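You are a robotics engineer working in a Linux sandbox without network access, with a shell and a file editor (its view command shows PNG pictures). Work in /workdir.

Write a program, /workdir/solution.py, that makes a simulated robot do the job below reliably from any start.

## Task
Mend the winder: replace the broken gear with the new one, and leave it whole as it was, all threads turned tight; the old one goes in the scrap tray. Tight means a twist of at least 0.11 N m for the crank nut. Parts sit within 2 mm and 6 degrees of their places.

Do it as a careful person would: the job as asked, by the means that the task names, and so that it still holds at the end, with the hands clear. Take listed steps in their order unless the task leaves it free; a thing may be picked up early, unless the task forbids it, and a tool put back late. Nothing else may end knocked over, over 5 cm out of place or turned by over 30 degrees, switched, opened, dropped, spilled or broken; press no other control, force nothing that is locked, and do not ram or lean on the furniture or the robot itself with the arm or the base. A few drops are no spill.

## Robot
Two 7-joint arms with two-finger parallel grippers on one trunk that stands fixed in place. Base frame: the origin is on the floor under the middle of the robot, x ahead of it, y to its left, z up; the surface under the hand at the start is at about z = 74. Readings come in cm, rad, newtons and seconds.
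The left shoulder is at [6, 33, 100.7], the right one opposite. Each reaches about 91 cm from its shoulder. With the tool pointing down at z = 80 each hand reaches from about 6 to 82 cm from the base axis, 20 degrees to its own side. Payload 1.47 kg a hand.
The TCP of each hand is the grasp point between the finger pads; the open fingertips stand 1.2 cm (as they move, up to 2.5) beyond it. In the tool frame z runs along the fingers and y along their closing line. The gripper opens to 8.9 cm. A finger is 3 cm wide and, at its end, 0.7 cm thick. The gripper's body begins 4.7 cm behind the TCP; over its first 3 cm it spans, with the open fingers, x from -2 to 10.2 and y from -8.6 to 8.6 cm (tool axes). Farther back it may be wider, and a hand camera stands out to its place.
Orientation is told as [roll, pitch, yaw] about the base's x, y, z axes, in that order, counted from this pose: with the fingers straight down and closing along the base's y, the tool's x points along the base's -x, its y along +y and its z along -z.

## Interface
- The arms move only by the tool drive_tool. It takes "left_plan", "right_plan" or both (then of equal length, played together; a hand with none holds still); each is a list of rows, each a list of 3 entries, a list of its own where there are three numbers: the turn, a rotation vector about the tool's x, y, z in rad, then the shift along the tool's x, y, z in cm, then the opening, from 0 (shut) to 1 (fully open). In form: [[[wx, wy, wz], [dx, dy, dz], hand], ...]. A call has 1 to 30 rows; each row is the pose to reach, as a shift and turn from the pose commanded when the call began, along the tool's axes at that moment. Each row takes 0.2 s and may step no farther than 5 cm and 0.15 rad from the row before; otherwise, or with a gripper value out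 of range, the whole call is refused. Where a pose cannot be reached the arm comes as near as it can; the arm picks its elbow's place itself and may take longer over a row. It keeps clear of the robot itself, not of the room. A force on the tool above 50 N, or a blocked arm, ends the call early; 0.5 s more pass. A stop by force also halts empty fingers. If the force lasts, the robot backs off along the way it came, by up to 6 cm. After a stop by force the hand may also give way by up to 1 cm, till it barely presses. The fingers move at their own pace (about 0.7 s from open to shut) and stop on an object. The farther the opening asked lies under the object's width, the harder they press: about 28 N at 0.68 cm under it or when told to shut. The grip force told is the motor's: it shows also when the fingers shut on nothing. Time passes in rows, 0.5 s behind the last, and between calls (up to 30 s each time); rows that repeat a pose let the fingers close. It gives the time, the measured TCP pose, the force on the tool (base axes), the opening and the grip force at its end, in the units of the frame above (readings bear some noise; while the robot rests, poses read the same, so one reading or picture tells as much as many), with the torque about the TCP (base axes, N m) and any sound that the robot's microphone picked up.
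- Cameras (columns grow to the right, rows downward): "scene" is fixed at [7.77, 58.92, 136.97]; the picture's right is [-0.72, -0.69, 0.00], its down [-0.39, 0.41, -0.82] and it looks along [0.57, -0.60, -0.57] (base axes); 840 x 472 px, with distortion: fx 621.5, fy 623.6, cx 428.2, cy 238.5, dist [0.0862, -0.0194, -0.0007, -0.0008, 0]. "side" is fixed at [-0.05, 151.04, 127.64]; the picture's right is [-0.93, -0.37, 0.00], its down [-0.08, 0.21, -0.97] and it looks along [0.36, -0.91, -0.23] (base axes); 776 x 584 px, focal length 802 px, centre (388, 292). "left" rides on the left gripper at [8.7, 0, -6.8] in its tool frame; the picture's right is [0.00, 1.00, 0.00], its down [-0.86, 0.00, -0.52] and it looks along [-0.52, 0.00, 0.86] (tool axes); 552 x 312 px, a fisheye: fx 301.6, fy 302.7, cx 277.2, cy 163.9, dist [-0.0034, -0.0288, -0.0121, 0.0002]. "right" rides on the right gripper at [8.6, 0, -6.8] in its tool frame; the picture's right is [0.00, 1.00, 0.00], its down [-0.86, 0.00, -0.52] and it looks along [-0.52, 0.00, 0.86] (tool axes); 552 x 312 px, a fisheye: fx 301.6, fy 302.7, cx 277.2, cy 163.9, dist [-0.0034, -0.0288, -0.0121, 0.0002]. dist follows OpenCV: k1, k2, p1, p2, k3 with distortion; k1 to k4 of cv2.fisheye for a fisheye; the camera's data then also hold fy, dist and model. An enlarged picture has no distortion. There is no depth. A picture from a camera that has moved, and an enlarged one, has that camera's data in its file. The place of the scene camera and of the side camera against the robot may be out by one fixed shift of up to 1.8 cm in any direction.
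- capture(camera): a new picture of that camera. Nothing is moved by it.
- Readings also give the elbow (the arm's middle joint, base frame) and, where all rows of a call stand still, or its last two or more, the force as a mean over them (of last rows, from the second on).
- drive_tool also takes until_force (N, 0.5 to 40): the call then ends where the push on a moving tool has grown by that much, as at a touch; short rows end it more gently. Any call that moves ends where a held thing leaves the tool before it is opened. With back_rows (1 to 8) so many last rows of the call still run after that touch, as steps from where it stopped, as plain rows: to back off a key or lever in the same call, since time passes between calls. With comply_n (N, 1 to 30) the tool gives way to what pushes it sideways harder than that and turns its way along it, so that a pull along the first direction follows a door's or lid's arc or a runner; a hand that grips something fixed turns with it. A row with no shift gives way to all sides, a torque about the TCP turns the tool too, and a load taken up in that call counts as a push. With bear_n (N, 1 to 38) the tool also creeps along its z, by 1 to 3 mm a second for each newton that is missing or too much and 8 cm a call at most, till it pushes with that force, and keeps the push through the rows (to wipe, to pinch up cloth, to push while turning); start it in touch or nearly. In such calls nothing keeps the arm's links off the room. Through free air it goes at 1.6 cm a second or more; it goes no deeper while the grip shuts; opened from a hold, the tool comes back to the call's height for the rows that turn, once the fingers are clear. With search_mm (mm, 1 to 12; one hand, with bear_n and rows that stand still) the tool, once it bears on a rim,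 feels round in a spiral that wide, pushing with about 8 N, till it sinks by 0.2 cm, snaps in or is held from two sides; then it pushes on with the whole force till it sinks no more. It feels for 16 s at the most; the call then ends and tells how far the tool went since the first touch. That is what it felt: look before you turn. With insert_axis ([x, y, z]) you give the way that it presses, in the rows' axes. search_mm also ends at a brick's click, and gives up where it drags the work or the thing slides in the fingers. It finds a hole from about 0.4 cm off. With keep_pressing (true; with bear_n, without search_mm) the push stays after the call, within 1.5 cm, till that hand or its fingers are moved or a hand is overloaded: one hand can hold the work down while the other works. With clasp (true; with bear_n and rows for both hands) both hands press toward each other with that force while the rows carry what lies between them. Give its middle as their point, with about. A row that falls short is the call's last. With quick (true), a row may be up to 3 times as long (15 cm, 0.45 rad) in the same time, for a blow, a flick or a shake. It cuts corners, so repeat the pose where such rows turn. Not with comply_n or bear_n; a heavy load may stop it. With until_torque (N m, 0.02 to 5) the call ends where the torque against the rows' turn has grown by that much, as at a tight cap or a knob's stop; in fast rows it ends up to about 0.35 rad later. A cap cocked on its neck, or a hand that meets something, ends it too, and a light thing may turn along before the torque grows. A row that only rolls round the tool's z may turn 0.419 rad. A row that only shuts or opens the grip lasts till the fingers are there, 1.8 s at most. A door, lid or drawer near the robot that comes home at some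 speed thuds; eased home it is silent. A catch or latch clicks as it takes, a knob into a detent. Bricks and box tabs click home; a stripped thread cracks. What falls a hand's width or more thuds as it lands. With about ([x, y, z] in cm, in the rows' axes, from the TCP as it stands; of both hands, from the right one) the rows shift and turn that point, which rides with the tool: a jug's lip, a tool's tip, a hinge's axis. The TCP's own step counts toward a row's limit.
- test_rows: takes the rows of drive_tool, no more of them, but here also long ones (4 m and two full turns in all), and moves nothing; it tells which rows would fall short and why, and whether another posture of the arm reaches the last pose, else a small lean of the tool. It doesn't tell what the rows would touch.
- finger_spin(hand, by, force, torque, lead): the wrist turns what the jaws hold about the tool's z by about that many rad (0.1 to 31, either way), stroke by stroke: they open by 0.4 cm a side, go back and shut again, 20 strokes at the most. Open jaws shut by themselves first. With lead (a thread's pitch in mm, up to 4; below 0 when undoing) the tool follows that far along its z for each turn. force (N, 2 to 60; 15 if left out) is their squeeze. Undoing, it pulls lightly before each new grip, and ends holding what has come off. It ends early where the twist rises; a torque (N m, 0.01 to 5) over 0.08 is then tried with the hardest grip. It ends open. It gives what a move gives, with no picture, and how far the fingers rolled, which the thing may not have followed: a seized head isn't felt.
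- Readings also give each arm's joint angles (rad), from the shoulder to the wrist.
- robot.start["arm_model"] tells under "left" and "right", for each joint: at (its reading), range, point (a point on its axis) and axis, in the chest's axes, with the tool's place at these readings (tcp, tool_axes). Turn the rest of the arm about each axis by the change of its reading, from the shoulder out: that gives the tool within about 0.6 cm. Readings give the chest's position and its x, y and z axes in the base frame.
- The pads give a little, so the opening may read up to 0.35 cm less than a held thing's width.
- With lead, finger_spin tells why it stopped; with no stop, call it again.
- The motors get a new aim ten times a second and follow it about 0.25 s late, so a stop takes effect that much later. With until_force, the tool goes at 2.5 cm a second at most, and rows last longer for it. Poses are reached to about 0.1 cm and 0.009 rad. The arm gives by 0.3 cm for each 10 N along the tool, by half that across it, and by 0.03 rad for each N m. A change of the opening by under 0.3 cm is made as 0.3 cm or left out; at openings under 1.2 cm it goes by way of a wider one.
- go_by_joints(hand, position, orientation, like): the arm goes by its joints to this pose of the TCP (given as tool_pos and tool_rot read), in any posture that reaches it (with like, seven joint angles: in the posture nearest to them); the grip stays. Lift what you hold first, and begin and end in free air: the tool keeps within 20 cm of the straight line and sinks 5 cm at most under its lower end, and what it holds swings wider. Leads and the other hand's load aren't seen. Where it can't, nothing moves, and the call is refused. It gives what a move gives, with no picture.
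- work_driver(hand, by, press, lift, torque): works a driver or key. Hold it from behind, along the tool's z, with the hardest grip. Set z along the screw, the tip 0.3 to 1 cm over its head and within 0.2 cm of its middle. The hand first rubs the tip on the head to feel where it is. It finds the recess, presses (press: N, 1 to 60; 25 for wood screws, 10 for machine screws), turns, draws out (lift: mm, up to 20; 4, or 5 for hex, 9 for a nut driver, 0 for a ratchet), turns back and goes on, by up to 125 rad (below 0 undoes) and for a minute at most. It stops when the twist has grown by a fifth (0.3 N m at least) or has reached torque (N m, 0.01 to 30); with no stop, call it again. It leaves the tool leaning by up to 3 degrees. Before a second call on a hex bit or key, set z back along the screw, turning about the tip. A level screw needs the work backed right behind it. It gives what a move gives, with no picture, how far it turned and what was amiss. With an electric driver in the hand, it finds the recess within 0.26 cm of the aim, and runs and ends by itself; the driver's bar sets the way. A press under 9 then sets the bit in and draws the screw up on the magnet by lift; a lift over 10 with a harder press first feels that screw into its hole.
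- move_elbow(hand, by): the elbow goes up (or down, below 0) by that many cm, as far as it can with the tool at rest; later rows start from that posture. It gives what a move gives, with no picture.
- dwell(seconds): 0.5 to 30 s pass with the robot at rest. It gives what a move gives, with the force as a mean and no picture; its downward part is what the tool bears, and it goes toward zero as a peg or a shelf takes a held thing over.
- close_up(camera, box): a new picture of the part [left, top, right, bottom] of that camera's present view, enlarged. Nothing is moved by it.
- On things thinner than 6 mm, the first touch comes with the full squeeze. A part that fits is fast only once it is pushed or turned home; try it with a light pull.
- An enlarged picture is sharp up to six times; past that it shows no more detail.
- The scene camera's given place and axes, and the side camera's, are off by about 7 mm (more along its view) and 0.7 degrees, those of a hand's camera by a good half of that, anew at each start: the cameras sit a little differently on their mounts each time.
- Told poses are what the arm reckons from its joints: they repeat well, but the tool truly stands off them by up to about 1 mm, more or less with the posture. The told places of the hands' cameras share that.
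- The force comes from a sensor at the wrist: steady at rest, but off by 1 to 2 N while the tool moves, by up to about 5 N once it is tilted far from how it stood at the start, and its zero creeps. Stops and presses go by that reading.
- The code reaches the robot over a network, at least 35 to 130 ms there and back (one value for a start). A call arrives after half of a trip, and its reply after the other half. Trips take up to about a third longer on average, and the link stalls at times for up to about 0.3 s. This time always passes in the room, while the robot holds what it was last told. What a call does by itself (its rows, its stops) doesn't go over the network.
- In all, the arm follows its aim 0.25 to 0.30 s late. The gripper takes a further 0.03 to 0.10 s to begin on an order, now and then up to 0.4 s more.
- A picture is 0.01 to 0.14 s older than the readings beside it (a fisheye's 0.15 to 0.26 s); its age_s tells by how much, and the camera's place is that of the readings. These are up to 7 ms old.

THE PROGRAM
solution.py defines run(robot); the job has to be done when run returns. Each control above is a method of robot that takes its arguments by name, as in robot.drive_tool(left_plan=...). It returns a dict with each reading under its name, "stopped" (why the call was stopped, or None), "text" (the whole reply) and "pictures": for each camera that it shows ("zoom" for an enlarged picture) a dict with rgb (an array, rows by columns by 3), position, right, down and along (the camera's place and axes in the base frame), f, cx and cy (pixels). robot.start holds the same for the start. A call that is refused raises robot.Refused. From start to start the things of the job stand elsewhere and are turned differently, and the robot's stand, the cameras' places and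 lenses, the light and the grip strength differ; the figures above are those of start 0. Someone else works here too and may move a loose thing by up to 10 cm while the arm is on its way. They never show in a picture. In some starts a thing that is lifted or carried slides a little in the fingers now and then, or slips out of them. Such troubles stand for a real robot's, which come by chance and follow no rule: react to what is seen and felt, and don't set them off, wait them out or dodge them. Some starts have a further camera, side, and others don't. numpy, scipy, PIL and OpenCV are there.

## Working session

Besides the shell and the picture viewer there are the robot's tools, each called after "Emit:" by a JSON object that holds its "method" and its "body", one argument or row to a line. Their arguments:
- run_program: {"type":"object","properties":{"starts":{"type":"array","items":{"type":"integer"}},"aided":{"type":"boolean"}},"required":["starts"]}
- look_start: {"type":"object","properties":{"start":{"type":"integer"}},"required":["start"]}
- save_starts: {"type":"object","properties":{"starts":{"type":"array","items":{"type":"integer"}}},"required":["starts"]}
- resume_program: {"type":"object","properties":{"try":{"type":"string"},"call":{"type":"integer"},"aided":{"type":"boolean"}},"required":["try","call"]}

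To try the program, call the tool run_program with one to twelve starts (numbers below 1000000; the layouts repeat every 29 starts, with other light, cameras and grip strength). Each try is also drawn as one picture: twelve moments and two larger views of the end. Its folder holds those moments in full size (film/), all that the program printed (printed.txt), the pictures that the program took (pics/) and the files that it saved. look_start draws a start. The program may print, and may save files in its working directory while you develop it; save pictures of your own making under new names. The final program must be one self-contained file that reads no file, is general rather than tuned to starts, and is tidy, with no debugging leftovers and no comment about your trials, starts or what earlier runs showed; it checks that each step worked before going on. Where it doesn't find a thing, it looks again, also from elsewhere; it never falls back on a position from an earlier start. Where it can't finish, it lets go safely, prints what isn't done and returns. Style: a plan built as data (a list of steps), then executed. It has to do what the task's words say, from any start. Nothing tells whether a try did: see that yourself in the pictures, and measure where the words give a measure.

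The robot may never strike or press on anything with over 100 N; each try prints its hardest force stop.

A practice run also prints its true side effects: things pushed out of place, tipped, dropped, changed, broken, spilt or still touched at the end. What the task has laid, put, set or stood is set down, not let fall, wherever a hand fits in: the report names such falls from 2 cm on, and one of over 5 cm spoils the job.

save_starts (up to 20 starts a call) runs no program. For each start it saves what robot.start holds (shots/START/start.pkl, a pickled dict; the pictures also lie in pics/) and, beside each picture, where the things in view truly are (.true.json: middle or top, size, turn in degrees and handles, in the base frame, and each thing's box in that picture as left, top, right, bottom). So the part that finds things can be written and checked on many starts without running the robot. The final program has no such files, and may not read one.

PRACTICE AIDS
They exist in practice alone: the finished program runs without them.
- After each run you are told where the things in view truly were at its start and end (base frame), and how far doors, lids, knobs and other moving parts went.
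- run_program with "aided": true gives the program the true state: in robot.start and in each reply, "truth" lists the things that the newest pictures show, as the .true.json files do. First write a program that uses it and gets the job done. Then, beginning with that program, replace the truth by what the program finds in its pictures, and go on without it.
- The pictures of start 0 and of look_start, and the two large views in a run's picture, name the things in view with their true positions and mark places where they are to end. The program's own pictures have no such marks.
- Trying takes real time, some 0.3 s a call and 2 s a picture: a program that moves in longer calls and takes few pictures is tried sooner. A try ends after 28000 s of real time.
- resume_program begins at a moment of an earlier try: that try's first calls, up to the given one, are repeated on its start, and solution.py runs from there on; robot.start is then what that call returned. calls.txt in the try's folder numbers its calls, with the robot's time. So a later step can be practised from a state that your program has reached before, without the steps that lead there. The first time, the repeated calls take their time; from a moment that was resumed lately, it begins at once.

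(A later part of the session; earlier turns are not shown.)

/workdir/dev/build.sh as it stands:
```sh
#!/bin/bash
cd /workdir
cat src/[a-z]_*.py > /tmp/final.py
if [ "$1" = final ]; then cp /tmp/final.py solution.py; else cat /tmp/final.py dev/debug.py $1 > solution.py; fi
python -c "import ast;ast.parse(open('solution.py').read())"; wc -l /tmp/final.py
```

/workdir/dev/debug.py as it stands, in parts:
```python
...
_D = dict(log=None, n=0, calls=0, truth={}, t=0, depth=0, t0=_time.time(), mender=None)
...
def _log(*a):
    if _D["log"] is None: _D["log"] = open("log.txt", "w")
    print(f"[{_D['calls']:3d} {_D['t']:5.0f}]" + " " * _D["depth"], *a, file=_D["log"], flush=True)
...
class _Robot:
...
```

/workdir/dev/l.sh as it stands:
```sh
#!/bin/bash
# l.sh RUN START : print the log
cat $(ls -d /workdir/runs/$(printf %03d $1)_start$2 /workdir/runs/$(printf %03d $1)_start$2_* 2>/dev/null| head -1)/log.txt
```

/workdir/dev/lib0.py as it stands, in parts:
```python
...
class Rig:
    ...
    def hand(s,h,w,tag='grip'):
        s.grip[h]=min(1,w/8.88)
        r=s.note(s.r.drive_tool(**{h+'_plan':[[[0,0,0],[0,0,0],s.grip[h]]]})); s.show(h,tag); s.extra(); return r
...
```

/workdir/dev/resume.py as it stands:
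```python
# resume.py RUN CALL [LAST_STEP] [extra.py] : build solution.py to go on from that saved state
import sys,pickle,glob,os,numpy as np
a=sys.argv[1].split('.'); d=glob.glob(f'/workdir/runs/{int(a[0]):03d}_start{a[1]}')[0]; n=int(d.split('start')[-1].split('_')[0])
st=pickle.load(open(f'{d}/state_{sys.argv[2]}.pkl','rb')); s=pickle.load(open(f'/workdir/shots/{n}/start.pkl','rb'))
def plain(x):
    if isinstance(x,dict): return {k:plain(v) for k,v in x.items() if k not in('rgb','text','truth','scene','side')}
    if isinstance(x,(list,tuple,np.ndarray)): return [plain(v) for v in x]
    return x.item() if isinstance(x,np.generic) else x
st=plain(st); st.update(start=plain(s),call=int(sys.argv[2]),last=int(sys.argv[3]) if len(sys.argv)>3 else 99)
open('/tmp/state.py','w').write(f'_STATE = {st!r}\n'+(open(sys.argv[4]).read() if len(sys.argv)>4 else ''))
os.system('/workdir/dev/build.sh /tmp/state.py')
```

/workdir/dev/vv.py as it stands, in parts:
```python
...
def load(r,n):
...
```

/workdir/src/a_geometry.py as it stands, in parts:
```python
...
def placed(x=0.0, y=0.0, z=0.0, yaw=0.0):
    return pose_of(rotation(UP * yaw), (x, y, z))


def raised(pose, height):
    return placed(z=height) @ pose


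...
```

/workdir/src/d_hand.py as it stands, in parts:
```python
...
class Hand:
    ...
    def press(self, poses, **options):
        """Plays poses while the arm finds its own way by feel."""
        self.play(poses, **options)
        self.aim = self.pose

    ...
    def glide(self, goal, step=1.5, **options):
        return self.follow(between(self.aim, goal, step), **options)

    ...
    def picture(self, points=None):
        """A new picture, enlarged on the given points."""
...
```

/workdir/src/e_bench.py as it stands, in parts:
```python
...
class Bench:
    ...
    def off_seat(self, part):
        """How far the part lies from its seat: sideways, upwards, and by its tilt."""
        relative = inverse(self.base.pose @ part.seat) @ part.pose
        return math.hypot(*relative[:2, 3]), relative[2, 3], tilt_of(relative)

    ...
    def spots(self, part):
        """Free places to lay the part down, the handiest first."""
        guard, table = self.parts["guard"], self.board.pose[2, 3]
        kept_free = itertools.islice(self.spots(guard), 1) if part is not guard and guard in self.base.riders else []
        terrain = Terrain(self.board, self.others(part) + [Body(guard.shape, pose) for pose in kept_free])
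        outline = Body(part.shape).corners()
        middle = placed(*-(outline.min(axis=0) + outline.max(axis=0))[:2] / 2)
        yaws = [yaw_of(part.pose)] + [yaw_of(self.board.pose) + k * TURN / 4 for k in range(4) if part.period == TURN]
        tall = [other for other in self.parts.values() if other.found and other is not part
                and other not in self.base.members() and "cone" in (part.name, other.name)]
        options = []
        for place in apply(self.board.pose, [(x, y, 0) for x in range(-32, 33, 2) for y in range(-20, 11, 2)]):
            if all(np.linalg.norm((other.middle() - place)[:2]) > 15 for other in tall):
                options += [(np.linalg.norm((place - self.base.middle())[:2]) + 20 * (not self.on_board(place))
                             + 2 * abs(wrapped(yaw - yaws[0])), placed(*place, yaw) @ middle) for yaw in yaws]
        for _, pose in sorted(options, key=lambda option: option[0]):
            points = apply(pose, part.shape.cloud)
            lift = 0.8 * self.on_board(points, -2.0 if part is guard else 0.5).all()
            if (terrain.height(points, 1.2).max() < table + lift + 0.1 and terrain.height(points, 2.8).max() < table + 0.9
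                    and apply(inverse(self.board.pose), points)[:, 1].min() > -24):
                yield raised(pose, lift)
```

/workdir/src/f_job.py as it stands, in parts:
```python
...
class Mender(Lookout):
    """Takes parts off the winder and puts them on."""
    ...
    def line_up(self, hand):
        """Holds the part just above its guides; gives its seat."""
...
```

View /tmp/a.png

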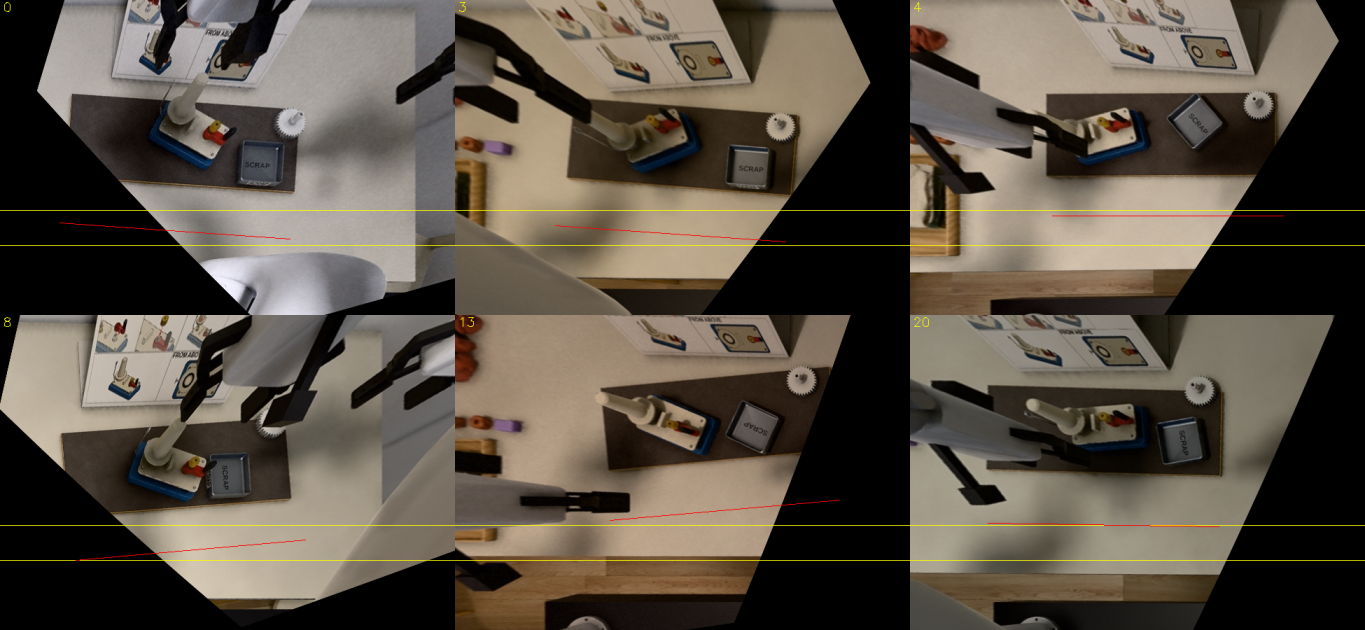

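```bash
cd /workdir; sed -i 's/\[:, 1\].min() > -24/[:, 1].min() > -27/; s/range(-20, 11, 2)/range(-22, 11, 2)/' src/e_bench.py; dev/build.sh
```

```text
1455 /tmp/final.py
```

Emit:
{"method": "run_program", "body": {
  "starts": [0,1,3,4,5,6,7,8],
  "aided": true
}}

```text
start 0: the program ran to its end; ended at 720 s after 313 calls; force stops 0; side effects: none; picture: runs/023_start0/film.png
truly, at the start (base frame, cm): winder base middle [60.4, 18.5, 80.1], turned -119.0 degrees; new gear middle [64.1, -11.7, 76.4], turned -112.0 degrees; gear guard middle [59.8, 17.5, 78.8], turned -119.0 degrees; winder crank middle [57.0, 12.6, 80.7], turned -119.0 degrees; winding cone middle [62.6, 22.5, 83.3], turned -119.0 degrees; crank nut middle [57.9, 14.2, 80.9], turned -119.0 degrees; broken gear middle [57.9, 14.2, 78.3], turned -119.0 degrees; scrap tray top [52.2, -2.5, 75.2], turned -4.0 degrees; scrap tray middle [52.2, -2.5, 75.8], turned -94.0 degrees; winder parts board middle [58.9, 18.3, 74.4], turned -94.0 degrees
truly, at the end (base frame, cm): winder base middle [60.3, 18.4, 80.1], turned -120.0 degrees; new gear middle [61.3, 1.8, 77.6], turned -114.0 degrees; idler gear middle [60.9, 19.4, 77.2], turned -120.0 degrees; spindle pinion middle [62.6, 22.5, 78.3], turned -120.0 degrees; gear guard middle [54.6, 36.5, 75.7], turned -120.0 degrees; winder crank middle [67.0, 5.8, 76.9], turned -117.0 degrees; winding cone middle [41.4, 19.4, 78.7], turned -115.0 degrees; crank nut middle [69.1, 13.5, 75.5], turned 103.0 degrees; broken gear middle [52.2, -2.5, 76.8], turned -119.0 degrees; scrap tray top [52.2, -2.5, 75.2], turned -4.0 degrees; lavender soap middle [57.0, 70.0, 75.0], turned -95.0 degrees; winder parts board middle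 [58.9, 18.3, 74.4], turned -94.0 degrees; cedar ring middle [58.0, 78.0, 74.8], turned 90.0 degrees
the new gear slipped out of the left hand; looking again
the new gear is nowhere to be seen; looking again
the new gear is nowhere to be seen; looking again
the new gear is nowhere to be seen; looking again
the new gear is nowhere to be seen; looking again
the new gear is nowhere to be seen; looking again
Stopped: no attempt with the new gear worked. Not done: put the new gear on, put the guard on, put the crank on, screw the crank nut tight, put the cone on.
calls 313 pictures 107 t 720 real 943

start 1: the program ran to its end; ended at 811 s after 245 calls; force stops 0; side effects: none; picture: runs/023_start1/film.png
truly, at the start (base frame, cm): winder base middle [63.8, 19.9, 80.1], turned -93.0 degrees; new gear middle [71.1, -14.5, 76.4], turned 44.0 degrees; gear guard middle [63.7, 18.8, 78.8], turned -93.0 degrees; winder crank middle [63.4, 13.2, 80.7], turned -93.0 degrees; winding cone middle [64.0, 24.6, 83.3], turned -93.0 degrees; crank nut middle [63.5, 15.0, 80.9], turned -93.0 degrees; broken gear middle [63.5, 15.0, 78.3], turned -93.0 degrees; scrap tray top [52.7, -1.8, 75.2], turned 9.0 degrees; scrap tray middle [52.7, -1.8, 75.8], turned -81.0 degrees; winder parts board middle [59.4, 18.7, 74.4], turned -90.0 degrees
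truly, at the end (base frame, cm): winder base middle [63.7, 19.9, 80.1], turned -94.0 degrees; new gear middle [63.4, 15.0, 78.3], turned 88.0 degrees; gear guard middle [63.6, 18.8, 78.8], turned -94.0 degrees; winder crank middle [63.4, 13.2, 80.7], turned -92.0 degrees; winding cone middle [64.0, 24.6, 83.3], turned -94.0 degrees; crank nut middle [63.4, 15.0, 80.9], turned 106.0 degrees; broken gear middle [52.7, -1.8, 76.8], turned -94.0 degrees; scrap tray top [52.7, -1.8, 75.2], turned 9.0 degrees; lavender soap middle [57.0, 70.0, 75.0], turned -95.0 degrees; winder parts board middle [59.4, 18.7, 74.4], turned -90.0 degrees; cedar ring middle [58.0, 78.0, 74.8], turned 90.0 degrees
calls 245 pictures 52 t 811 real 1247

start 3: the program ran to its end; ended at 746 s after 236 calls; force stops 0; side effects: none; picture: runs/023_start3/film.png
truly, at the start (base frame, cm): winder base middle [58.0, 12.2, 80.1], turned -68.0 degrees; new gear middle [63.3, -22.7, 76.4], turned -25.0 degrees; gear guard middle [58.5, 11.1, 78.8], turned -68.0 degrees; winder crank middle [60.6, 5.9, 80.7], turned -68.0 degrees; winding cone middle [56.3, 16.5, 83.3], turned -68.0 degrees; crank nut middle [59.9, 7.6, 80.9], turned -68.0 degrees; broken gear middle [59.9, 7.6, 78.3], turned -68.0 degrees; scrap tray top [51.2, -14.0, 75.2], turned -4.0 degrees; scrap tray middle [51.2, -14.0, 75.8], turned -94.0 degrees; winder parts board middle [58.1, 6.7, 74.4], turned -94.0 degrees
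truly, at the end (base frame, cm): winder base middle [58.0, 12.2, 80.1], turned -68.0 degrees; new gear middle [59.9, 7.7, 78.3], turned 22.0 degrees; gear guard middle [58.5, 11.2, 78.8], turned -68.0 degrees; winder crank middle [60.6, 6.0, 80.7], turned -68.0 degrees; winding cone middle [56.3, 16.5, 83.3], turned -68.0 degrees; crank nut middle [59.9, 7.7, 80.9], turned -72.0 degrees; broken gear middle [51.3, -14.1, 76.8], turned -68.0 degrees; scrap tray top [51.2, -14.0, 75.2], turned -4.0 degrees; lavender soap middle [57.0, 60.0, 75.0], turned -95.0 degrees; cedar ring middle [58.0, 68.0, 74.8], turned 90.0 degrees; folded jumper middle [40.4, 75.5, 78.3], turned -89.0 degrees; folded jumper middle [41.0, 76.3, 75.8], turned -91.0 degrees; scrap tray middle [51.2, -14.0, 75.8], turned -94.0 degrees; woollens tray middle [38.5, 78.5, 75.1], turned -90.0 degrees
calls 236 pictures 52 t 746 real 1168

start 4: the program ran to its end; ended at 840 s after 252 calls; force stops 0; side effects: none; picture: runs/023_start4/film.png
truly, at the start (base frame, cm): winder base middle [61.8, 10.5, 80.1], turned -75.0 degrees; new gear middle [70.9, -32.3, 76.4], turned -132.0 degrees; spindle pinion middle [60.6, 15.0, 78.3], turned -75.0 degrees; gear guard middle [62.1, 9.4, 78.8], turned -75.0 degrees; winder crank middle [63.5, 3.9, 80.7], turned -75.0 degrees; winding cone middle [60.6, 15.0, 83.3], turned -75.0 degrees; crank nut middle [63.1, 5.7, 80.9], turned -75.0 degrees; broken gear middle [63.1, 5.7, 78.3], turned -75.0 degrees; scrap tray top [65.9, -14.9, 75.2], turned -50.0 degrees; winder parts board middle [63.4, -3.7, 74.4], turned -90.0 degrees; scrap tray middle [65.9, -14.9, 75.8], turned -140.0 degrees
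truly, at the end (base frame, cm): winder base middle [61.9, 10.5, 80.1], turned -75.0 degrees; new gear middle [63.1, 5.7, 78.3], turned -166.0 degrees; spindle pinion middle [60.7, 15.0, 78.3], turned -75.0 degrees; gear guard middle [62.1, 9.4, 78.8], turned -75.0 degrees; winder crank middle [63.5, 4.0, 80.7], turned -76.0 degrees; winding cone middle [60.7, 15.0, 83.3], turned -75.0 degrees; crank nut middle [63.1, 5.7, 80.9], turned -45.0 degrees; broken gear middle [65.9, -14.9, 76.8], turned -75.0 degrees; scrap tray top [65.9, -14.9, 75.2], turned -50.0 degrees; folded jumper middle [45.4, 65.5, 78.3], turned -89.0 degrees; lavender soap middle [62.0, 50.0, 75.0], turned -95.0 degrees; folded jumper middle [46.0, 66.3, 75.8], turned -91.0 degrees; cedar ring middle [63.0, 58.0, 74.8], turned 90.0 degrees; woollens tray middle [43.5, 68.5, 75.1], turned -90.0 degrees; scrap tray middle [65.9, -14.9, 75.8], turned -140.0 degrees
calls 252 pictures 57 t 840 real 1233

start 5: the program ran to its end; ended at 747 s after 230 calls; force stops 0; side effects: none; picture: runs/023_start5/film.png
truly, at the start (base frame, cm): winder base middle [55.3, 6.0, 80.1], turned -102.0 degrees; new gear middle [65.8, -27.8, 76.4], turned -23.0 degrees; gear guard middle [55.0, 4.9, 78.8], turned -102.0 degrees; winder crank middle [53.9, -0.6, 80.7], turned -102.0 degrees; winding cone middle [56.2, 10.6, 83.3], turned -102.0 degrees; crank nut middle [54.3, 1.2, 80.9], turned -102.0 degrees; broken gear middle [54.3, 1.2, 78.3], turned -102.0 degrees; scrap tray top [52.0, -25.5, 75.2], turned -104.0 degrees; scrap tray middle [52.0, -25.5, 75.8], turned 166.0 degrees; winder parts board middle [58.0, -0.4, 74.4], turned -94.0 degrees
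truly, at the end (base frame, cm): winder base middle [55.2, 6.0, 80.1], turned -102.0 degrees; new gear middle [54.2, 1.1, 78.3], turned -12.0 degrees; gear guard middle [55.0, 4.8, 78.8], turned -102.0 degrees; winder crank middle [53.8, -0.6, 80.7], turned -102.0 degrees; winding cone middle [56.2, 10.5, 83.3], turned -102.0 degrees; crank nut middle [54.2, 1.1, 80.9], turned -156.0 degrees; broken gear middle [52.0, -25.5, 76.8], turned -102.0 degrees; scrap tray top [52.0, -25.5, 75.2], turned -104.0 degrees; lavender soap middle [57.0, 55.0, 75.0], turned -95.0 degrees; scrap tray middle [52.0, -25.5, 75.8], turned 166.0 degrees; cedar ring middle [58.0, 63.0, 74.8], turned 90.0 degrees; folded jumper middle [40.4, 70.5, 78.3], turned -89.0 degrees; folded jumper middle [41.0, 71.3, 75.8], turned -91.0 degrees; woollens tray middle [38.5, 73.5, 75.1], turned -90.0 degrees
calls 230 pictures 50 t 746 real 1227

start 6: the program ran to its end; ended at 784 s after 232 calls; force stops 0; side effects: none; picture: runs/023_start6/film.png
truly, at the start (base frame, cm): winder base middle [58.6, 10.3, 80.1], turned -102.0 degrees; new gear middle [67.0, -15.4, 76.4], turned -51.0 degrees; spindle pinion middle [59.6, 14.9, 78.3], turned -102.0 degrees; gear guard middle [58.4, 9.2, 78.8], turned -102.0 degrees; winder crank middle [57.2, 3.7, 80.7], turned -102.0 degrees; winding cone middle [59.6, 14.9, 83.3], turned -102.0 degrees; crank nut middle [57.6, 5.5, 80.9], turned -102.0 degrees; broken gear middle [57.6, 5.5, 78.3], turned -102.0 degrees; scrap tray top [51.3, -11.7, 75.2], turned -4.0 degrees; winder parts board middle [58.1, 9.0, 74.4], turned -94.0 degrees; scrap tray middle [51.3, -11.7, 75.8], turned -94.0 degrees; winder leaflet middle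 [85.8, 14.4, 87.3], turned -87.0 degrees
truly, at the end (base frame, cm): winder base middle [58.6, 10.3, 80.1], turned -103.0 degrees; new gear middle [57.5, 5.5, 78.3], turned -13.0 degrees; spindle pinion middle [59.6, 14.9, 78.3], turned -102.0 degrees; gear guard middle [58.3, 9.3, 78.8], turned -103.0 degrees; winder crank middle [57.0, 3.8, 80.7], turned -103.0 degrees; winding cone middle [59.6, 14.9, 83.3], turned -102.0 degrees; crank nut middle [57.5, 5.5, 80.9], turned 95.0 degrees; broken gear middle [51.4, -11.7, 76.8], turned -102.0 degrees; scrap tray top [51.3, -11.7, 75.2], turned -4.0 degrees; lavender soap middle [57.0, 65.0, 75.0], turned -95.0 degrees; cedar ring middle [58.0, 73.0, 74.8], turned 90.0 degrees; folded jumper middle [40.4, 80.5, 78.3], turned -89.0 degrees; scrap tray middle [51.3, -11.7, 75.8], turned -94.0 degrees; folded jumper middle [41.0, 81.3, 75.8], turned -91.0 degrees
calls 232 pictures 50 t 784 real 1218

start 7: the program ran to its end; ended at 775 s after 229 calls; force stops 0; side effects: none; picture: runs/023_start7/film.png
truly, at the start (base frame, cm): winder base middle [62.1, 5.8, 80.1], turned -100.0 degrees; new gear middle [69.8, -21.7, 76.4], turned 96.0 degrees; gear guard middle [61.9, 4.7, 78.8], turned -100.0 degrees; winder crank middle [61.0, -0.9, 80.7], turned -100.0 degrees; winding cone middle [62.8, 10.4, 83.3], turned -100.0 degrees; crank nut middle [61.3, 0.9, 80.9], turned -100.0 degrees; broken gear middle [61.3, 0.9, 78.3], turned -100.0 degrees; scrap tray top [50.7, -18.0, 75.2], turned -64.0 degrees; scrap tray middle [50.7, -18.0, 75.8], turned -154.0 degrees; winder parts board middle [59.1, 0.3, 74.4], turned -93.0 degrees; lavender soap middle [57.0, 55.0, 75.0], turned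 -95.0 degrees
truly, at the end (base frame, cm): winder base middle [62.1, 5.8, 80.1], turned -100.0 degrees; new gear middle [61.2, 1.0, 78.3], turned 81.0 degrees; gear guard middle [61.9, 4.6, 78.8], turned -100.0 degrees; winder crank middle [61.0, -0.8, 80.7], turned -99.0 degrees; winding cone middle [62.8, 10.4, 83.3], turned -100.0 degrees; crank nut middle [61.2, 0.9, 80.9], turned 77.0 degrees; broken gear middle [50.7, -17.9, 76.8], turned -100.0 degrees; scrap tray top [50.7, -18.0, 75.2], turned -64.0 degrees; lavender soap middle [57.0, 55.0, 75.0], turned -95.0 degrees; cedar ring middle [58.0, 63.0, 74.8], turned 90.0 degrees; folded jumper middle [40.4, 70.5, 78.3], turned -89.0 degrees; folded jumper middle [41.0, 71.3, 75.8], turned -91.0 degrees; scrap tray middle [50.7, -18.0, 75.8], turned -154.0 degrees; woollens tray middle [38.5, 73.5, 75.1], turned -90.0 degrees
calls 229 pictures 48 t 774 real 1133

start 8: the program ran to its end; ended at 712 s after 219 calls; force stops 0; side effects: none; picture: runs/023_start8/film.png
truly, at the start (base frame, cm): winder base middle [55.4, 22.8, 80.1], turned -108.0 degrees; new gear middle [70.1, -9.5, 76.4], turned 33.0 degrees; gear guard middle [55.0, 21.8, 78.8], turned -108.0 degrees; winder crank middle [53.3, 16.5, 80.7], turned -108.0 degrees; winding cone middle [56.9, 27.3, 83.3], turned -108.0 degrees; crank nut middle [53.8, 18.2, 80.9], turned -108.0 degrees; broken gear middle [53.8, 18.2, 78.3], turned -108.0 degrees; scrap tray top [54.1, 4.1, 75.2], turned -87.0 degrees; scrap tray middle [54.1, 4.1, 75.8], turned -177.0 degrees; winder parts board middle [57.7, 17.7, 74.4], turned -85.0 degrees
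truly, at the end (base frame, cm): winder base middle [55.3, 22.8, 80.1], turned -109.0 degrees; new gear middle [53.7, 18.1, 78.3], turned -19.0 degrees; gear guard middle [54.9, 21.7, 78.8], turned -109.0 degrees; winder crank middle [53.1, 16.4, 80.7], turned -109.0 degrees; winding cone middle [56.7, 27.2, 83.3], turned -109.0 degrees; crank nut middle [53.7, 18.1, 80.9], turned -101.0 degrees; broken gear middle [54.2, 4.2, 76.8], turned -108.0 degrees; scrap tray top [54.1, 4.1, 75.2], turned -87.0 degrees; winder parts board middle [57.7, 17.7, 74.4], turned -85.0 degrees; lavender soap middle [57.0, 75.0, 75.0], turned -95.0 degrees
calls 219 pictures 48 t 712 real 1119
```

```bash
cd /workdir; mkdir -p bak; cp -r src bak/src_023; dev/l.sh 23 3 | awk '/carry_out  guard/{n++} n>=2' | grep -v "fit in" | grep "carry_out\|until_force\|bear_n\|= \|finge" | cut -c1-300 | sed 's/ T \[[^]]*\]//; s/ J \[[^]]*\]//; s/\. \([lr]\) drive/\1/; s/  */ /g'
```

```text
[146 459] carry_out guard
[146 459] = guard [64.54 30.42 74.85] y-4.2 t0.1 seat [23.16 -3.19 0. ] | err [ 0.06 -0.11 0.05] dyaw 0.8 tilt 0
[152 472] l 11 {'until_force': 5} -> [59.66, 30.88, 77.88] [-0.007, 0.011, 1.494] F [-0.3, 0.7, 0.1] o 2.76 
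[154 474] l 3 {'until_force': 20} -> [59.66, 30.84, 78.92] [-0.007, 0.011, 1.494] F [-0.2, 0.5, -0.6] o 1.0 
[156 479] = guard [59.99 7.66 81.58] y-67.9 t0.9 seat [0.09 3.66 0.02] | err [ 0.06 -0.04 -0.01] dyaw 0.1 tilt 1
[159 481] = guard [59.98 7.58 82.11] y-67.4 t0.2 seat [0.06 4.2 0. ] | err [ 0.03 -0.02 0.02] dyaw 0.6 tilt 1
[160 487] l 30 {'until_force': 3} -> [58.17, 12.12, 82.1] [0.002, 0.01, 0.391] F [-0.8, 0.8, 0.2] o 1.0 row 28: F changed by as much as was asked; the commanded pose now lies on the row's line, as far along as the tool got 
[161 490] l 1 {'bear_n': 5, 'search_mm': 2, 'insert_axis': [-0.010827781664457583, -0.0033247454683134827, 0.9999358505483229]} -> [58.2, 12.13, 81.55] [0.007, 0.011, 0.394] F [-0.1, 0.6, 0.5] o 1.0 row 1: it sank and bears again, or is held f
[162 492] l 3 {'until_force': 3} -> [58.2, 12.13, 81.54] [0.007, 0.011, 0.394] F [-0.3, 0.7, 0.6] o 1.0 row 3: F changed by as much as was asked; the commanded pose now lies on the row's line, as far along as the tool got 
[165 495] = guard [60.02 7.64 77.82] y-67.3 t0.3 seat [ 0.09 -0.09 0.01] | err [ 0.06 -0.07 -0.06] dyaw 0.7 tilt 0
[169 500] = guard [59.97 7.59 77.90] y-67.3 t0.2 seat [0.05 0. 0. ] | err [ 0.01 -0.11 -0.01] dyaw 0.7 tilt 0
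[169 500] carry_out crank
[169 500] = crank [51.57 0.81 74.87] y-67.8 t0.0 seat [10.76 -3.76 0. ] | err [ 0.02 -0.16 0.07] dyaw 0.2 tilt 0
[174 508] l 11 {'until_force': 5} -> [52.83, -2.07, 77.6] [0.003, 0.0, 1.96] F [-0.4, 0.7, 0.3] o 3.64 
[176 511] l 3 {'until_force': 20} -> [52.82, -2.04, 78.61] [0.003, 0.0, 1.96] F [0.0, 0.6, -0.1] o 1.76 
[178 514] = crank [59.97 7.58 81.81] y-67.2 t4.3 seat [0.05 3.22 0.07] | err [-0.02 -0.03 -0.17] dyaw 0.8 tilt 0
[181 516] = crank [59.94 7.61 82.16] y-67.2 t1.2 seat [0.05 3.53 0.02] | err [ 0.02 -0.01 -0.22] dyaw 0.8 tilt 4
[182 521] l 27 {'until_force': 3} -> [61.26, 4.5, 82.5] [0.007, -0.07, 1.967] F [-0.5, 0.0, 0.4] o 1.76 row 20: F changed by as much as was asked; the commanded pose now lies on the row's line, as far along as the tool got 
[183 524] l 1 {'bear_n': 5, 'search_mm': 2, 'insert_axis': [0.07042214384574688, -0.007128759441461073, 0.9974918057031822]} -> [61.27, 4.51, 81.24] [0.005, -0.075, 1.969] F [-0.1, -0.1, 0.4] o 1.76 row 1: it sank and bears again, or is held 
[184 525] l 2 {'until_force': 3} -> [61.27, 4.51, 81.24] [0.005, -0.075, 1.969] F [-0.2, 0.0, 1.0] o 1.76 row 2: F changed by as much as was asked; the commanded pose now lies on the row's line, as far along as the tool got 
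[187 529] = crank [60.01 7.54 78.34] y-67.1 t1.0 seat [ 0.09 -0.3 0.02] | err [-0.01 0.01 -0.15] dyaw 0.9 tilt 4
[191 534] = crank [59.97 7.60 78.63] y-67.7 t4.4 seat [0.08 0.01 0.08] | err [-0.01 -0.11 -0. ] dyaw 0.3 tilt 4
[191 534] carry_out nut
[191 534] = nut [69.20 12.14 74.87] y103.5 t0.0 seat [10.36 -5.32 0. ] | err [ 0.1 -0.16 0.07] dyaw 7.5 tilt 0
[196 542] l 10 {'until_force': 5} -> [69.16, 12.3, 77.69] [0.003, 0.002, -2.379] F [-0.4, 0.5, 0.3] o 3.56 
[198 544] l 3 {'until_force': 20} -> [69.2, 12.27, 78.63] [0.002, 0.002, -2.379] F [-0.1, 0.7, -0.2] o 2.16 
[200 547] = nut [59.88 7.57 82.14] y112.4 t2.4 seat [0.04 1.93 0.04] | err [-0.04 -0.05 -0.06] dyaw 7.4 tilt 0
[203 549] = nut [59.85 7.56 82.19] y112.9 t0.8 seat [0.03 1.98 0.01] | err [-0.05 -0.04 -0.11] dyaw 6.9 tilt 2
[204 553] l 17 {'until_force': 2.5} -> [60.01, 7.74, 83.65] [-0.005, -0.045, -2.215] F [-0.2, 0.3, 0.2] o 2.16 row 13: F changed by as much as was asked; the commanded pose now lies on the row's line, as far along as the tool got 
[205 594] . l finge {'by': 12.566370614359172, 'force': 25, 'lead': 1.0, 'torque': 0.17} -> [59.97, 7.63, 83.47] [0.019, 0.049, 0.913] F [-0.5, 0.5, 0.3] o 3.28 fingers rolled: 12.566 strokes: 5
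[207 643] . l finge {'by': 12.566370614359172, 'force': 25, 'lead': 1.0, 'torque': 0.17} -> [59.88, 7.61, 83.37] [-0.002, 0.01, 0.909] F [-0.2, 0.5, 0.4] o 3.16 fingers rolled: 12.566 strokes: 5
[209 693] . l finge {'by': 12.566370614359172, 'force': 25, 'lead': 1.0, 'torque': 0.17} -> [59.89, 7.62, 83.25] [-0.01, -0.012, 0.897] F [-0.2, 0.5, 0.0] o 3.16 fingers rolled: 12.566 strokes: 5
[211 706] . l finge {'by': 12.566370614359172, 'force': 25, 'lead': 1.0, 'torque': 0.17} -> [59.88, 7.59, 83.24] [0.002, 0.0, 0.71] F [-0.4, 0.5, -0.1] o 3.16 the twist at the wrist rose to the torque asked for fingers rolled: 0.017 strokes: 2
[214 710] = nut [59.88 7.57 80.21] y112.9 t0.0 seat [0. 0. 0.] | err [-0.02 -0.13 0.01] dyaw 4.9 tilt 0
[218 715] = nut [59.88 7.57 80.22] y112.9 t0.2 seat [ 0. -0. 0.] | err [-0.01 -0.13 0.02] dyaw 4.9 tilt 0
[218 715] carry_out cone
[218 715] = cone [41.24 12.22 74.06] y-67.4 t0.0 seat [15.55 -4.58 0. ] | err [-0.07 -0.08 0.11] dyaw 0.6 tilt 0
[223 723] l 11 {'until_force': 5} -> [41.32, 12.21, 81.93] [0.002, 0.003, 1.964] F [-0.2, 0.6, 0.0] o 5.96 
[225 726] l 3 {'until_force': 20} -> [41.37, 12.21, 82.94] [0.002, 0.003, 1.964] F [-0.2, 0.7, -0.7] o 3.6 
[227 729] = cone [56.22 16.50 80.89] y-67.5 t0.6 seat [0.04 2.24 0.01] | err [ 0.06 -0.04 0.04] dyaw 0.5 tilt 0
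[228 734] l 19 {'until_force': 3} -> [56.31, 16.44, 86.53] [0.002, 0.005, 1.962] F [0.2, 0.6, 0.6] o 3.6 row 18: F changed by as much as was asked; the commanded pose now lies on the row's line, as far along as the tool got 
[231 737] = cone [56.29 16.53 78.64] y-67.5 t0.6 seat [ 0.04 -0.01 0.01] | err [ 0.03 -0.01 0.09] dyaw 0.5 tilt 0
[235 742] = cone [56.20 16.41 78.64] y-67.5 t0.3 seat [0.02 0.02 0. ] | err [-0.08 -0.07 0.09] dyaw 0.5 tilt 0
```

View /workdir/runs/023_start3/film.png

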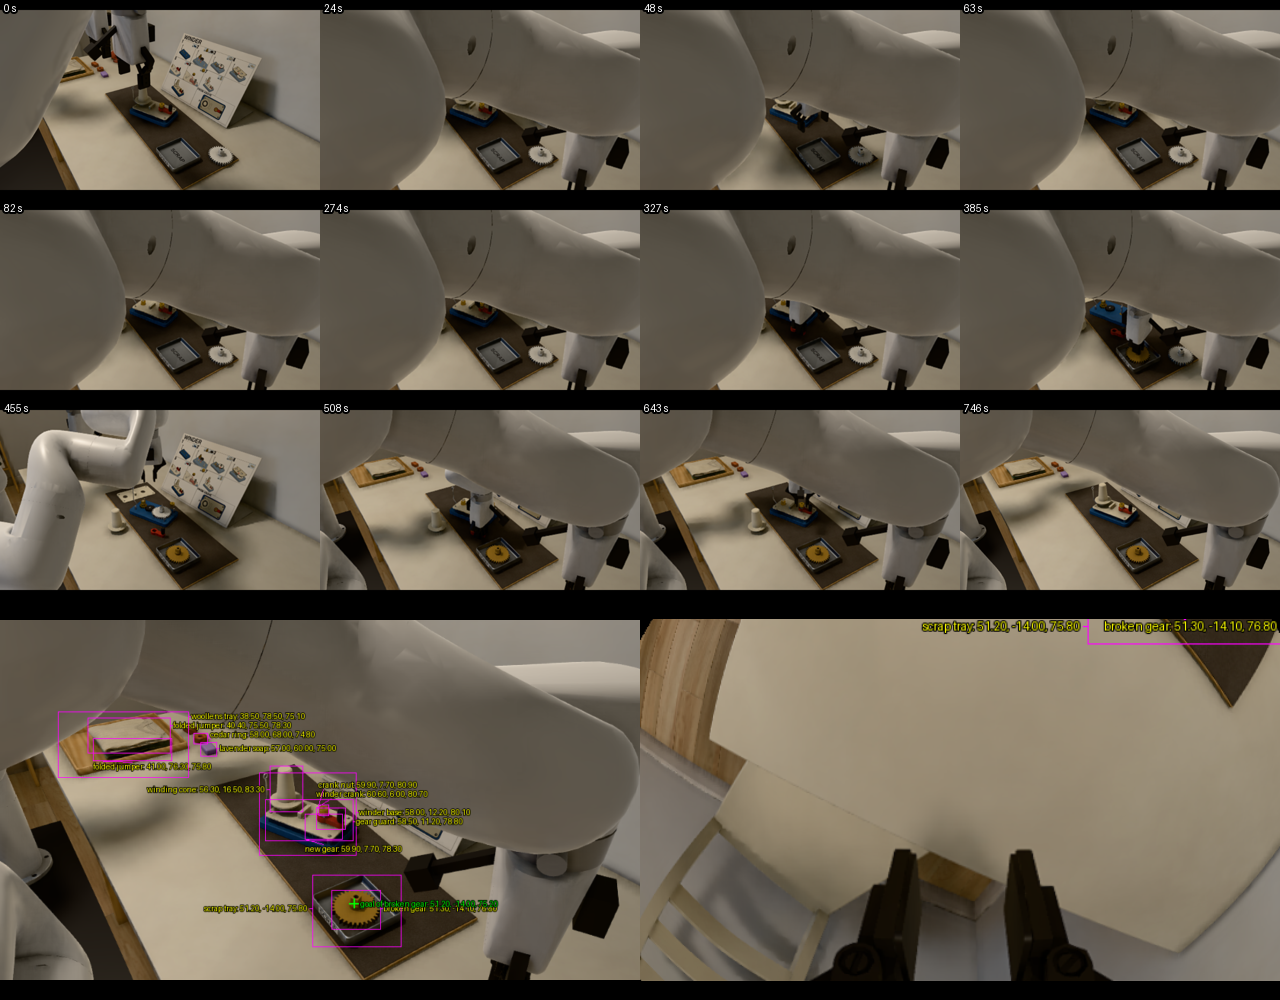

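```bash
cd /workdir; dev/l.sh 23 0 | grep -B4 -A14 "slipped" | cut -c1-260 | sed 's/ T \[[^]]*\]//;  s/\. \([lr]\) drive/\1/; s/  */ /g'; python - <<'E'
exec(open('/workdir/dev/vv.py').read().split("if __name__")[0])
v=load('23.0',28); print(v.truth['new gear']); print(v.truth['winding cone'])
E
python dev/vv.py 23.0 4 360 26 27 28 29
```

```text
[121 394] l 3 {'until_force': 20} -> [63.76, -11.58, 80.65] [-0.003, 0.199, 2.745] F [0.3, 0.3, -1.1] o 1.41 J [0.6, 1.0, 0.1, 0.4] 
[121 394] insert left
[121 394] line_up left
[122 397] l 17 -> [59.68, 5.58, 85.22] [0.0, 0.201, 2.66] F [0.2, 0.3, -0.5] o 0.57 J [0.3, 0.4, 0.2, 0.1] row 11: the held thing left the tool; the commanded pose is now the measured one 
[122 397] TROUBLE the new gear slipped out of the left hand
[122 397] recover
[123 398] l 1 -> [59.7, 5.56, 85.22] [0.0, 0.201, 2.66] F [0.6, 0.1, -0.6] o 3.23 J [0.3, 0.4, 0.2, 0.1] 
[124 399] l 2 -> [59.66, 5.61, 87.09] [0.0, 0.202, 2.66] F [0.6, 0.2, -0.5] o 3.23 J [0.3, 0.4, 0.2, 0.1] 
[124 399] review new gear
[124 399] locate new gear
[124 399] inspect new gear
[125 401] l 5 -> [61.88, 4.35, 92.82] [-0.002, 0.0, 2.662] F [0.4, -0.1, -0.4] o 3.23 J [0.4, 0.6, 0.2, 0.0] 
[126 401] fit new gear v[26] (False,) score 0.18 n563 free [60.01 5.35 80.28] y-26.3 t3.1 | err [-1.25 3.63 4.31] dyaw -2.3 tilt 16 0.1s
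[127 404] l 13 -> [61.47, 6.82, 92.8] [0.002, -0.002, -2.313] F [0.3, 0.0, -0.4] o 3.23 J [0.5, 0.5, -0.1, 1.2] 
[128 404] fit new gear v[26, 27] (True,) score 0.18 n1046 free [61.38 4.47 80.47] y12.9 t1.5 | err [0.12 2.68 4.51] dyaw 36.9 tilt 16 2.1s
[129 408] l 6 -> [64.77, 10.41, 99.29] [0.002, -0.002, -2.313] F [0.2, 0.1, -0.4] o 3.23 J [0.4, 0.6, -0.1, 1.2] 
[130 410] l 1 -> [64.76, 10.41, 99.28] [0.002, -0.002, -2.313] F [0.2, 0.1, -0.5] o 8.88 J [0.4, 0.6, -0.1, 1.2] 
[132 413] l 7 -> [67.67, 6.45, 93.93] [-0.002, 0.002, -1.791] F [0.5, 0.2, -0.6] o 8.88 J [0.5, 0.8, -0.1, 1.7] 
[133 413] fit new gear v[29] (False,) score 0.24 n494 flat [61.26 1.47 74.80] y-7.4 t0.0 | err [-0.04 -0.33 -1.16] dyaw 16.6 tilt 16 0.1s
{'name': 'new gear', 'centre': [61.3, 1.8, 77.6], 'size': [8.4, 8.4, 3.3], 'yaw': -114.0, 'tilt': 16, 'foot_top_z': [74.5, 80.7]}
{'name': 'winding cone', 'centre': [41.4, 19.4, 78.7], 'size': [7.2, 7.2, 9.5], 'yaw': -115.0, 'tilt': 0, 'foot_top_z': [74.0, 83.5]}
```

View /tmp/a.png

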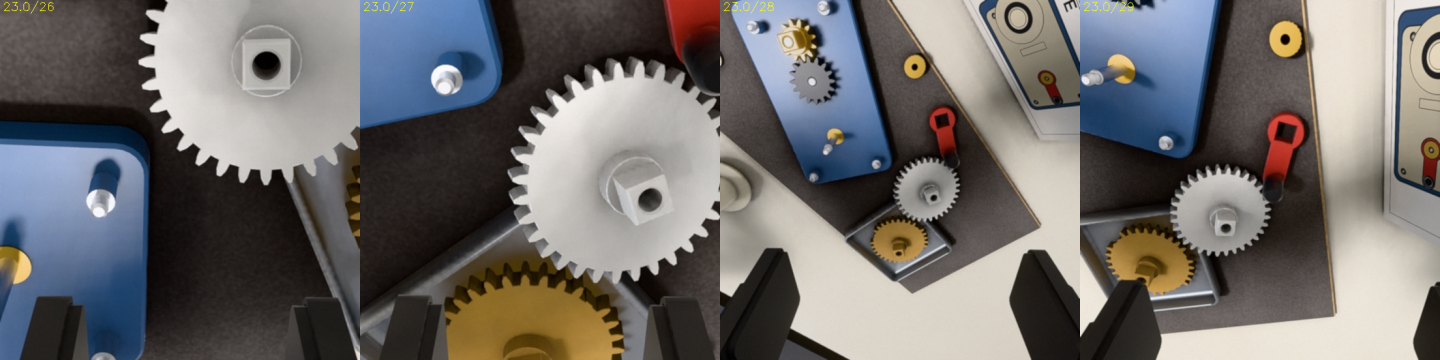

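```bash
cd /workdir; for s in 1 4 5 6 7 8; do dev/l.sh 23 $s | awk '/carry_out  cone/{n++} n>=2' | grep -c bear_n; done | xargs; cat > dev/x2.py <<'E'
def _insert(self, hand):
    part = hand.held
    def state(tag):
        hand.picture(); T = _D["truth"]
        _log("STATE", tag, f"up {self.bench.off_seat(part)[1]:.2f}", {k[-6:]: (T[k]["yaw"], T[k]["centre"]) for k in ("winder base", "winder crank", "winding cone")})
    seat = self.line_up(hand); top = hand.aim.copy()
    def about(T, a): return placed(*seat[:3, 3]) @ placed(yaw=a) @ placed(*-seat[:3, 3]) @ T
    def down(): hand.glide(raised(hand.aim, -0.5 - self.bench.off_seat(part)[1]), 0.15, until_force=3)
    def up(): hand.glide(raised(hand.aim, top[2, 3] - hand.aim[2, 3]), 0.4)
    for deg in (3, 6, 10, 15):
        hand.glide(about(top, math.radians(deg))); down(); state(f"touch {deg}"); up()
    for deg in (10, 25):
        hand.glide(about(top, math.radians(deg))); down()
        hand.press([hand.aim], bear_n=5, search_mm=2); state(f"search {deg}"); up()
    for deg, n in ((40, 1.5), (40, 4)):
        hand.glide(about(top, math.radians(deg))); down()
        hand.press([about(hand.aim, -math.radians(k * 2.5)) for k in range(1, 25)], bear_n=n); state(f"turn {deg} {n}"); up()
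    raise _Robot.stop
_Robot.stop = Exception("end")
Mender.insert = _insert
E
python dev/resume.py 23.3 218 99 dev/x2.py
```

```text
1 0 1 0 0 1
1455 /tmp/final.py
```

Emit:
{"method": "resume_program", "body": {
  "try": "023_start3",
  "call": 218,
  "aided": true
}}

```text
start 3: the program ran to its end; ended at 801 s after 45 calls; force stops 0; side effects: winder cone is still touched; picture: runs/024_start3/film.png
truly, at the start (base frame, cm): winder base middle [58.0, 12.2, 80.1], turned -68.0 degrees; new gear middle [63.3, -22.7, 76.4], turned -25.0 degrees; gear guard middle [58.5, 11.1, 78.8], turned -68.0 degrees; winder crank middle [60.6, 5.9, 80.7], turned -68.0 degrees; winding cone middle [56.3, 16.5, 83.3], turned -68.0 degrees; crank nut middle [59.9, 7.6, 80.9], turned -68.0 degrees; broken gear middle [59.9, 7.6, 78.3], turned -68.0 degrees; scrap tray top [51.2, -14.0, 75.2], turned -4.0 degrees; scrap tray middle [51.2, -14.0, 75.8], turned -94.0 degrees; winder parts board middle [58.1, 6.7, 74.4], turned -94.0 degrees
truly, at the end (base frame, cm): winder base middle [58.0, 12.2, 80.1], turned -68.0 degrees; new gear middle [59.9, 7.6, 78.3], turned 18.0 degrees; spindle pinion middle [56.2, 16.5, 78.3], turned -88.0 degrees; gear guard middle [58.5, 11.2, 78.8], turned -68.0 degrees; winder crank middle [60.5, 5.9, 80.7], turned -72.0 degrees; winding cone middle [56.1, 16.6, 85.3], turned -88.0 degrees; crank nut middle [59.9, 7.7, 80.9], turned -72.0 degrees; broken gear middle [51.3, -14.1, 76.8], turned -68.0 degrees; scrap tray top [51.2, -14.0, 75.2], turned -4.0 degrees; winder parts board middle [58.1, 6.8, 74.4], turned -94.0 degrees; winder leaflet middle [85.3, 8.5, 87.3], turned -86.0 degrees; scrap tray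 middle [51.2, -14.0, 75.8], turned -94.0 degrees

    self.park(hand) if goal is None else self.insert(hand)
                                         ~~~~~~~~~~~^^^^^^
  File "solution.py", line 1597, in _insert
    raise _Robot.stop
Exception: end

calls 263 pictures 110 t 801 real 1297
```

```bash
cd /workdir; dev/l.sh 24 3 | grep "STATE\|bear_n" | cut -c1-400 | sed 's/ T \[[^]]*\]//; s/ J \[[^]]*\]//; s/\. \([lr]\) drive/\1/; s/  */ /g'; python dev/vv.py 24.3 3 460 101 102 110
```

```text
[230 733] STATE touch 3 up 0.00 {'r base': (-68.0, [58.0, 12.2, 80.1]), ' crank': (-68.0, [60.6, 6.0, 80.7]), 'g cone': (-65.0, [56.3, 16.5, 83.4])}
[234 738] STATE touch 6 up 1.19 {'r base': (-68.0, [58.0, 12.2, 80.1]), ' crank': (-68.0, [60.6, 6.0, 80.7]), 'g cone': (-62.0, [56.3, 16.6, 84.5])}
[238 743] STATE touch 10 up 1.27 {'r base': (-68.0, [58.0, 12.2, 80.1]), ' crank': (-68.0, [60.6, 6.0, 80.7]), 'g cone': (-58.0, [56.3, 16.5, 84.6])}
[242 747] STATE touch 15 up 1.39 {'r base': (-68.0, [58.0, 12.2, 80.1]), ' crank': (-68.0, [60.6, 6.0, 80.7]), 'g cone': (-53.0, [56.2, 16.5, 84.8])}
[246 758] l 1 {'bear_n': 5, 'search_mm': 2} -> [56.54, 16.36, 86.56] [0.016, -0.007, 2.135] F [-0.3, 0.2, 0.4] o 3.6 row 1: it sank and bears again, or is held from two sides; the commanded pose is now the measured one the left tool went since the first touch: [0.23, 0.02, -1.25]
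[247 758] STATE search 10 up 0.03 {'r base': (-68.0, [58.0, 12.2, 80.1]), ' crank': (-67.0, [60.6, 6.0, 80.7]), 'g cone': (-58.0, [56.4, 16.5, 83.4])}
[251 777] l 1 {'bear_n': 5, 'search_mm': 2} -> [56.48, 16.25, 86.55] [-0.007, -0.009, 2.417] F [-0.5, 0.5, 0.5] o 3.6 row 1: it sank and bears again, or is held from two sides; the commanded pose is now the measured one the left tool went since the first touch: [0.1, -0.07, -1.36]
[252 777] STATE search 25 up 0.02 {'r base': (-68.0, [58.0, 12.2, 80.1]), ' crank': (-62.0, [60.7, 6.1, 80.7]), 'g cone': (-42.0, [56.4, 16.4, 83.4])}
[256 788] l 24 {'bear_n': 1.5} -> [56.21, 16.34, 87.93] [-0.007, 0.008, 1.613] F [-0.7, 0.4, 2.5] o 3.6 
[257 788] STATE turn 40 1.5 up 1.40 {'r base': (-68.0, [58.0, 12.2, 80.1]), ' crank': (-62.0, [60.7, 6.1, 80.7]), 'g cone': (-88.0, [56.2, 16.5, 84.7])}
[261 799] l 24 {'bear_n': 4} -> [56.24, 16.4, 86.52] [-0.007, -0.005, 1.616] F [-0.1, 0.8, 3.4] o 3.6 
[262 799] STATE turn 40 4 up -0.01 {'r base': (-68.0, [58.0, 12.2, 80.1]), ' crank': (-71.0, [60.5, 5.9, 80.7]), 'g cone': (-88.0, [56.2, 16.5, 83.3])}
 if _STATE["step"] <= i <= _STATE["last"]: co(self, action, name)
```

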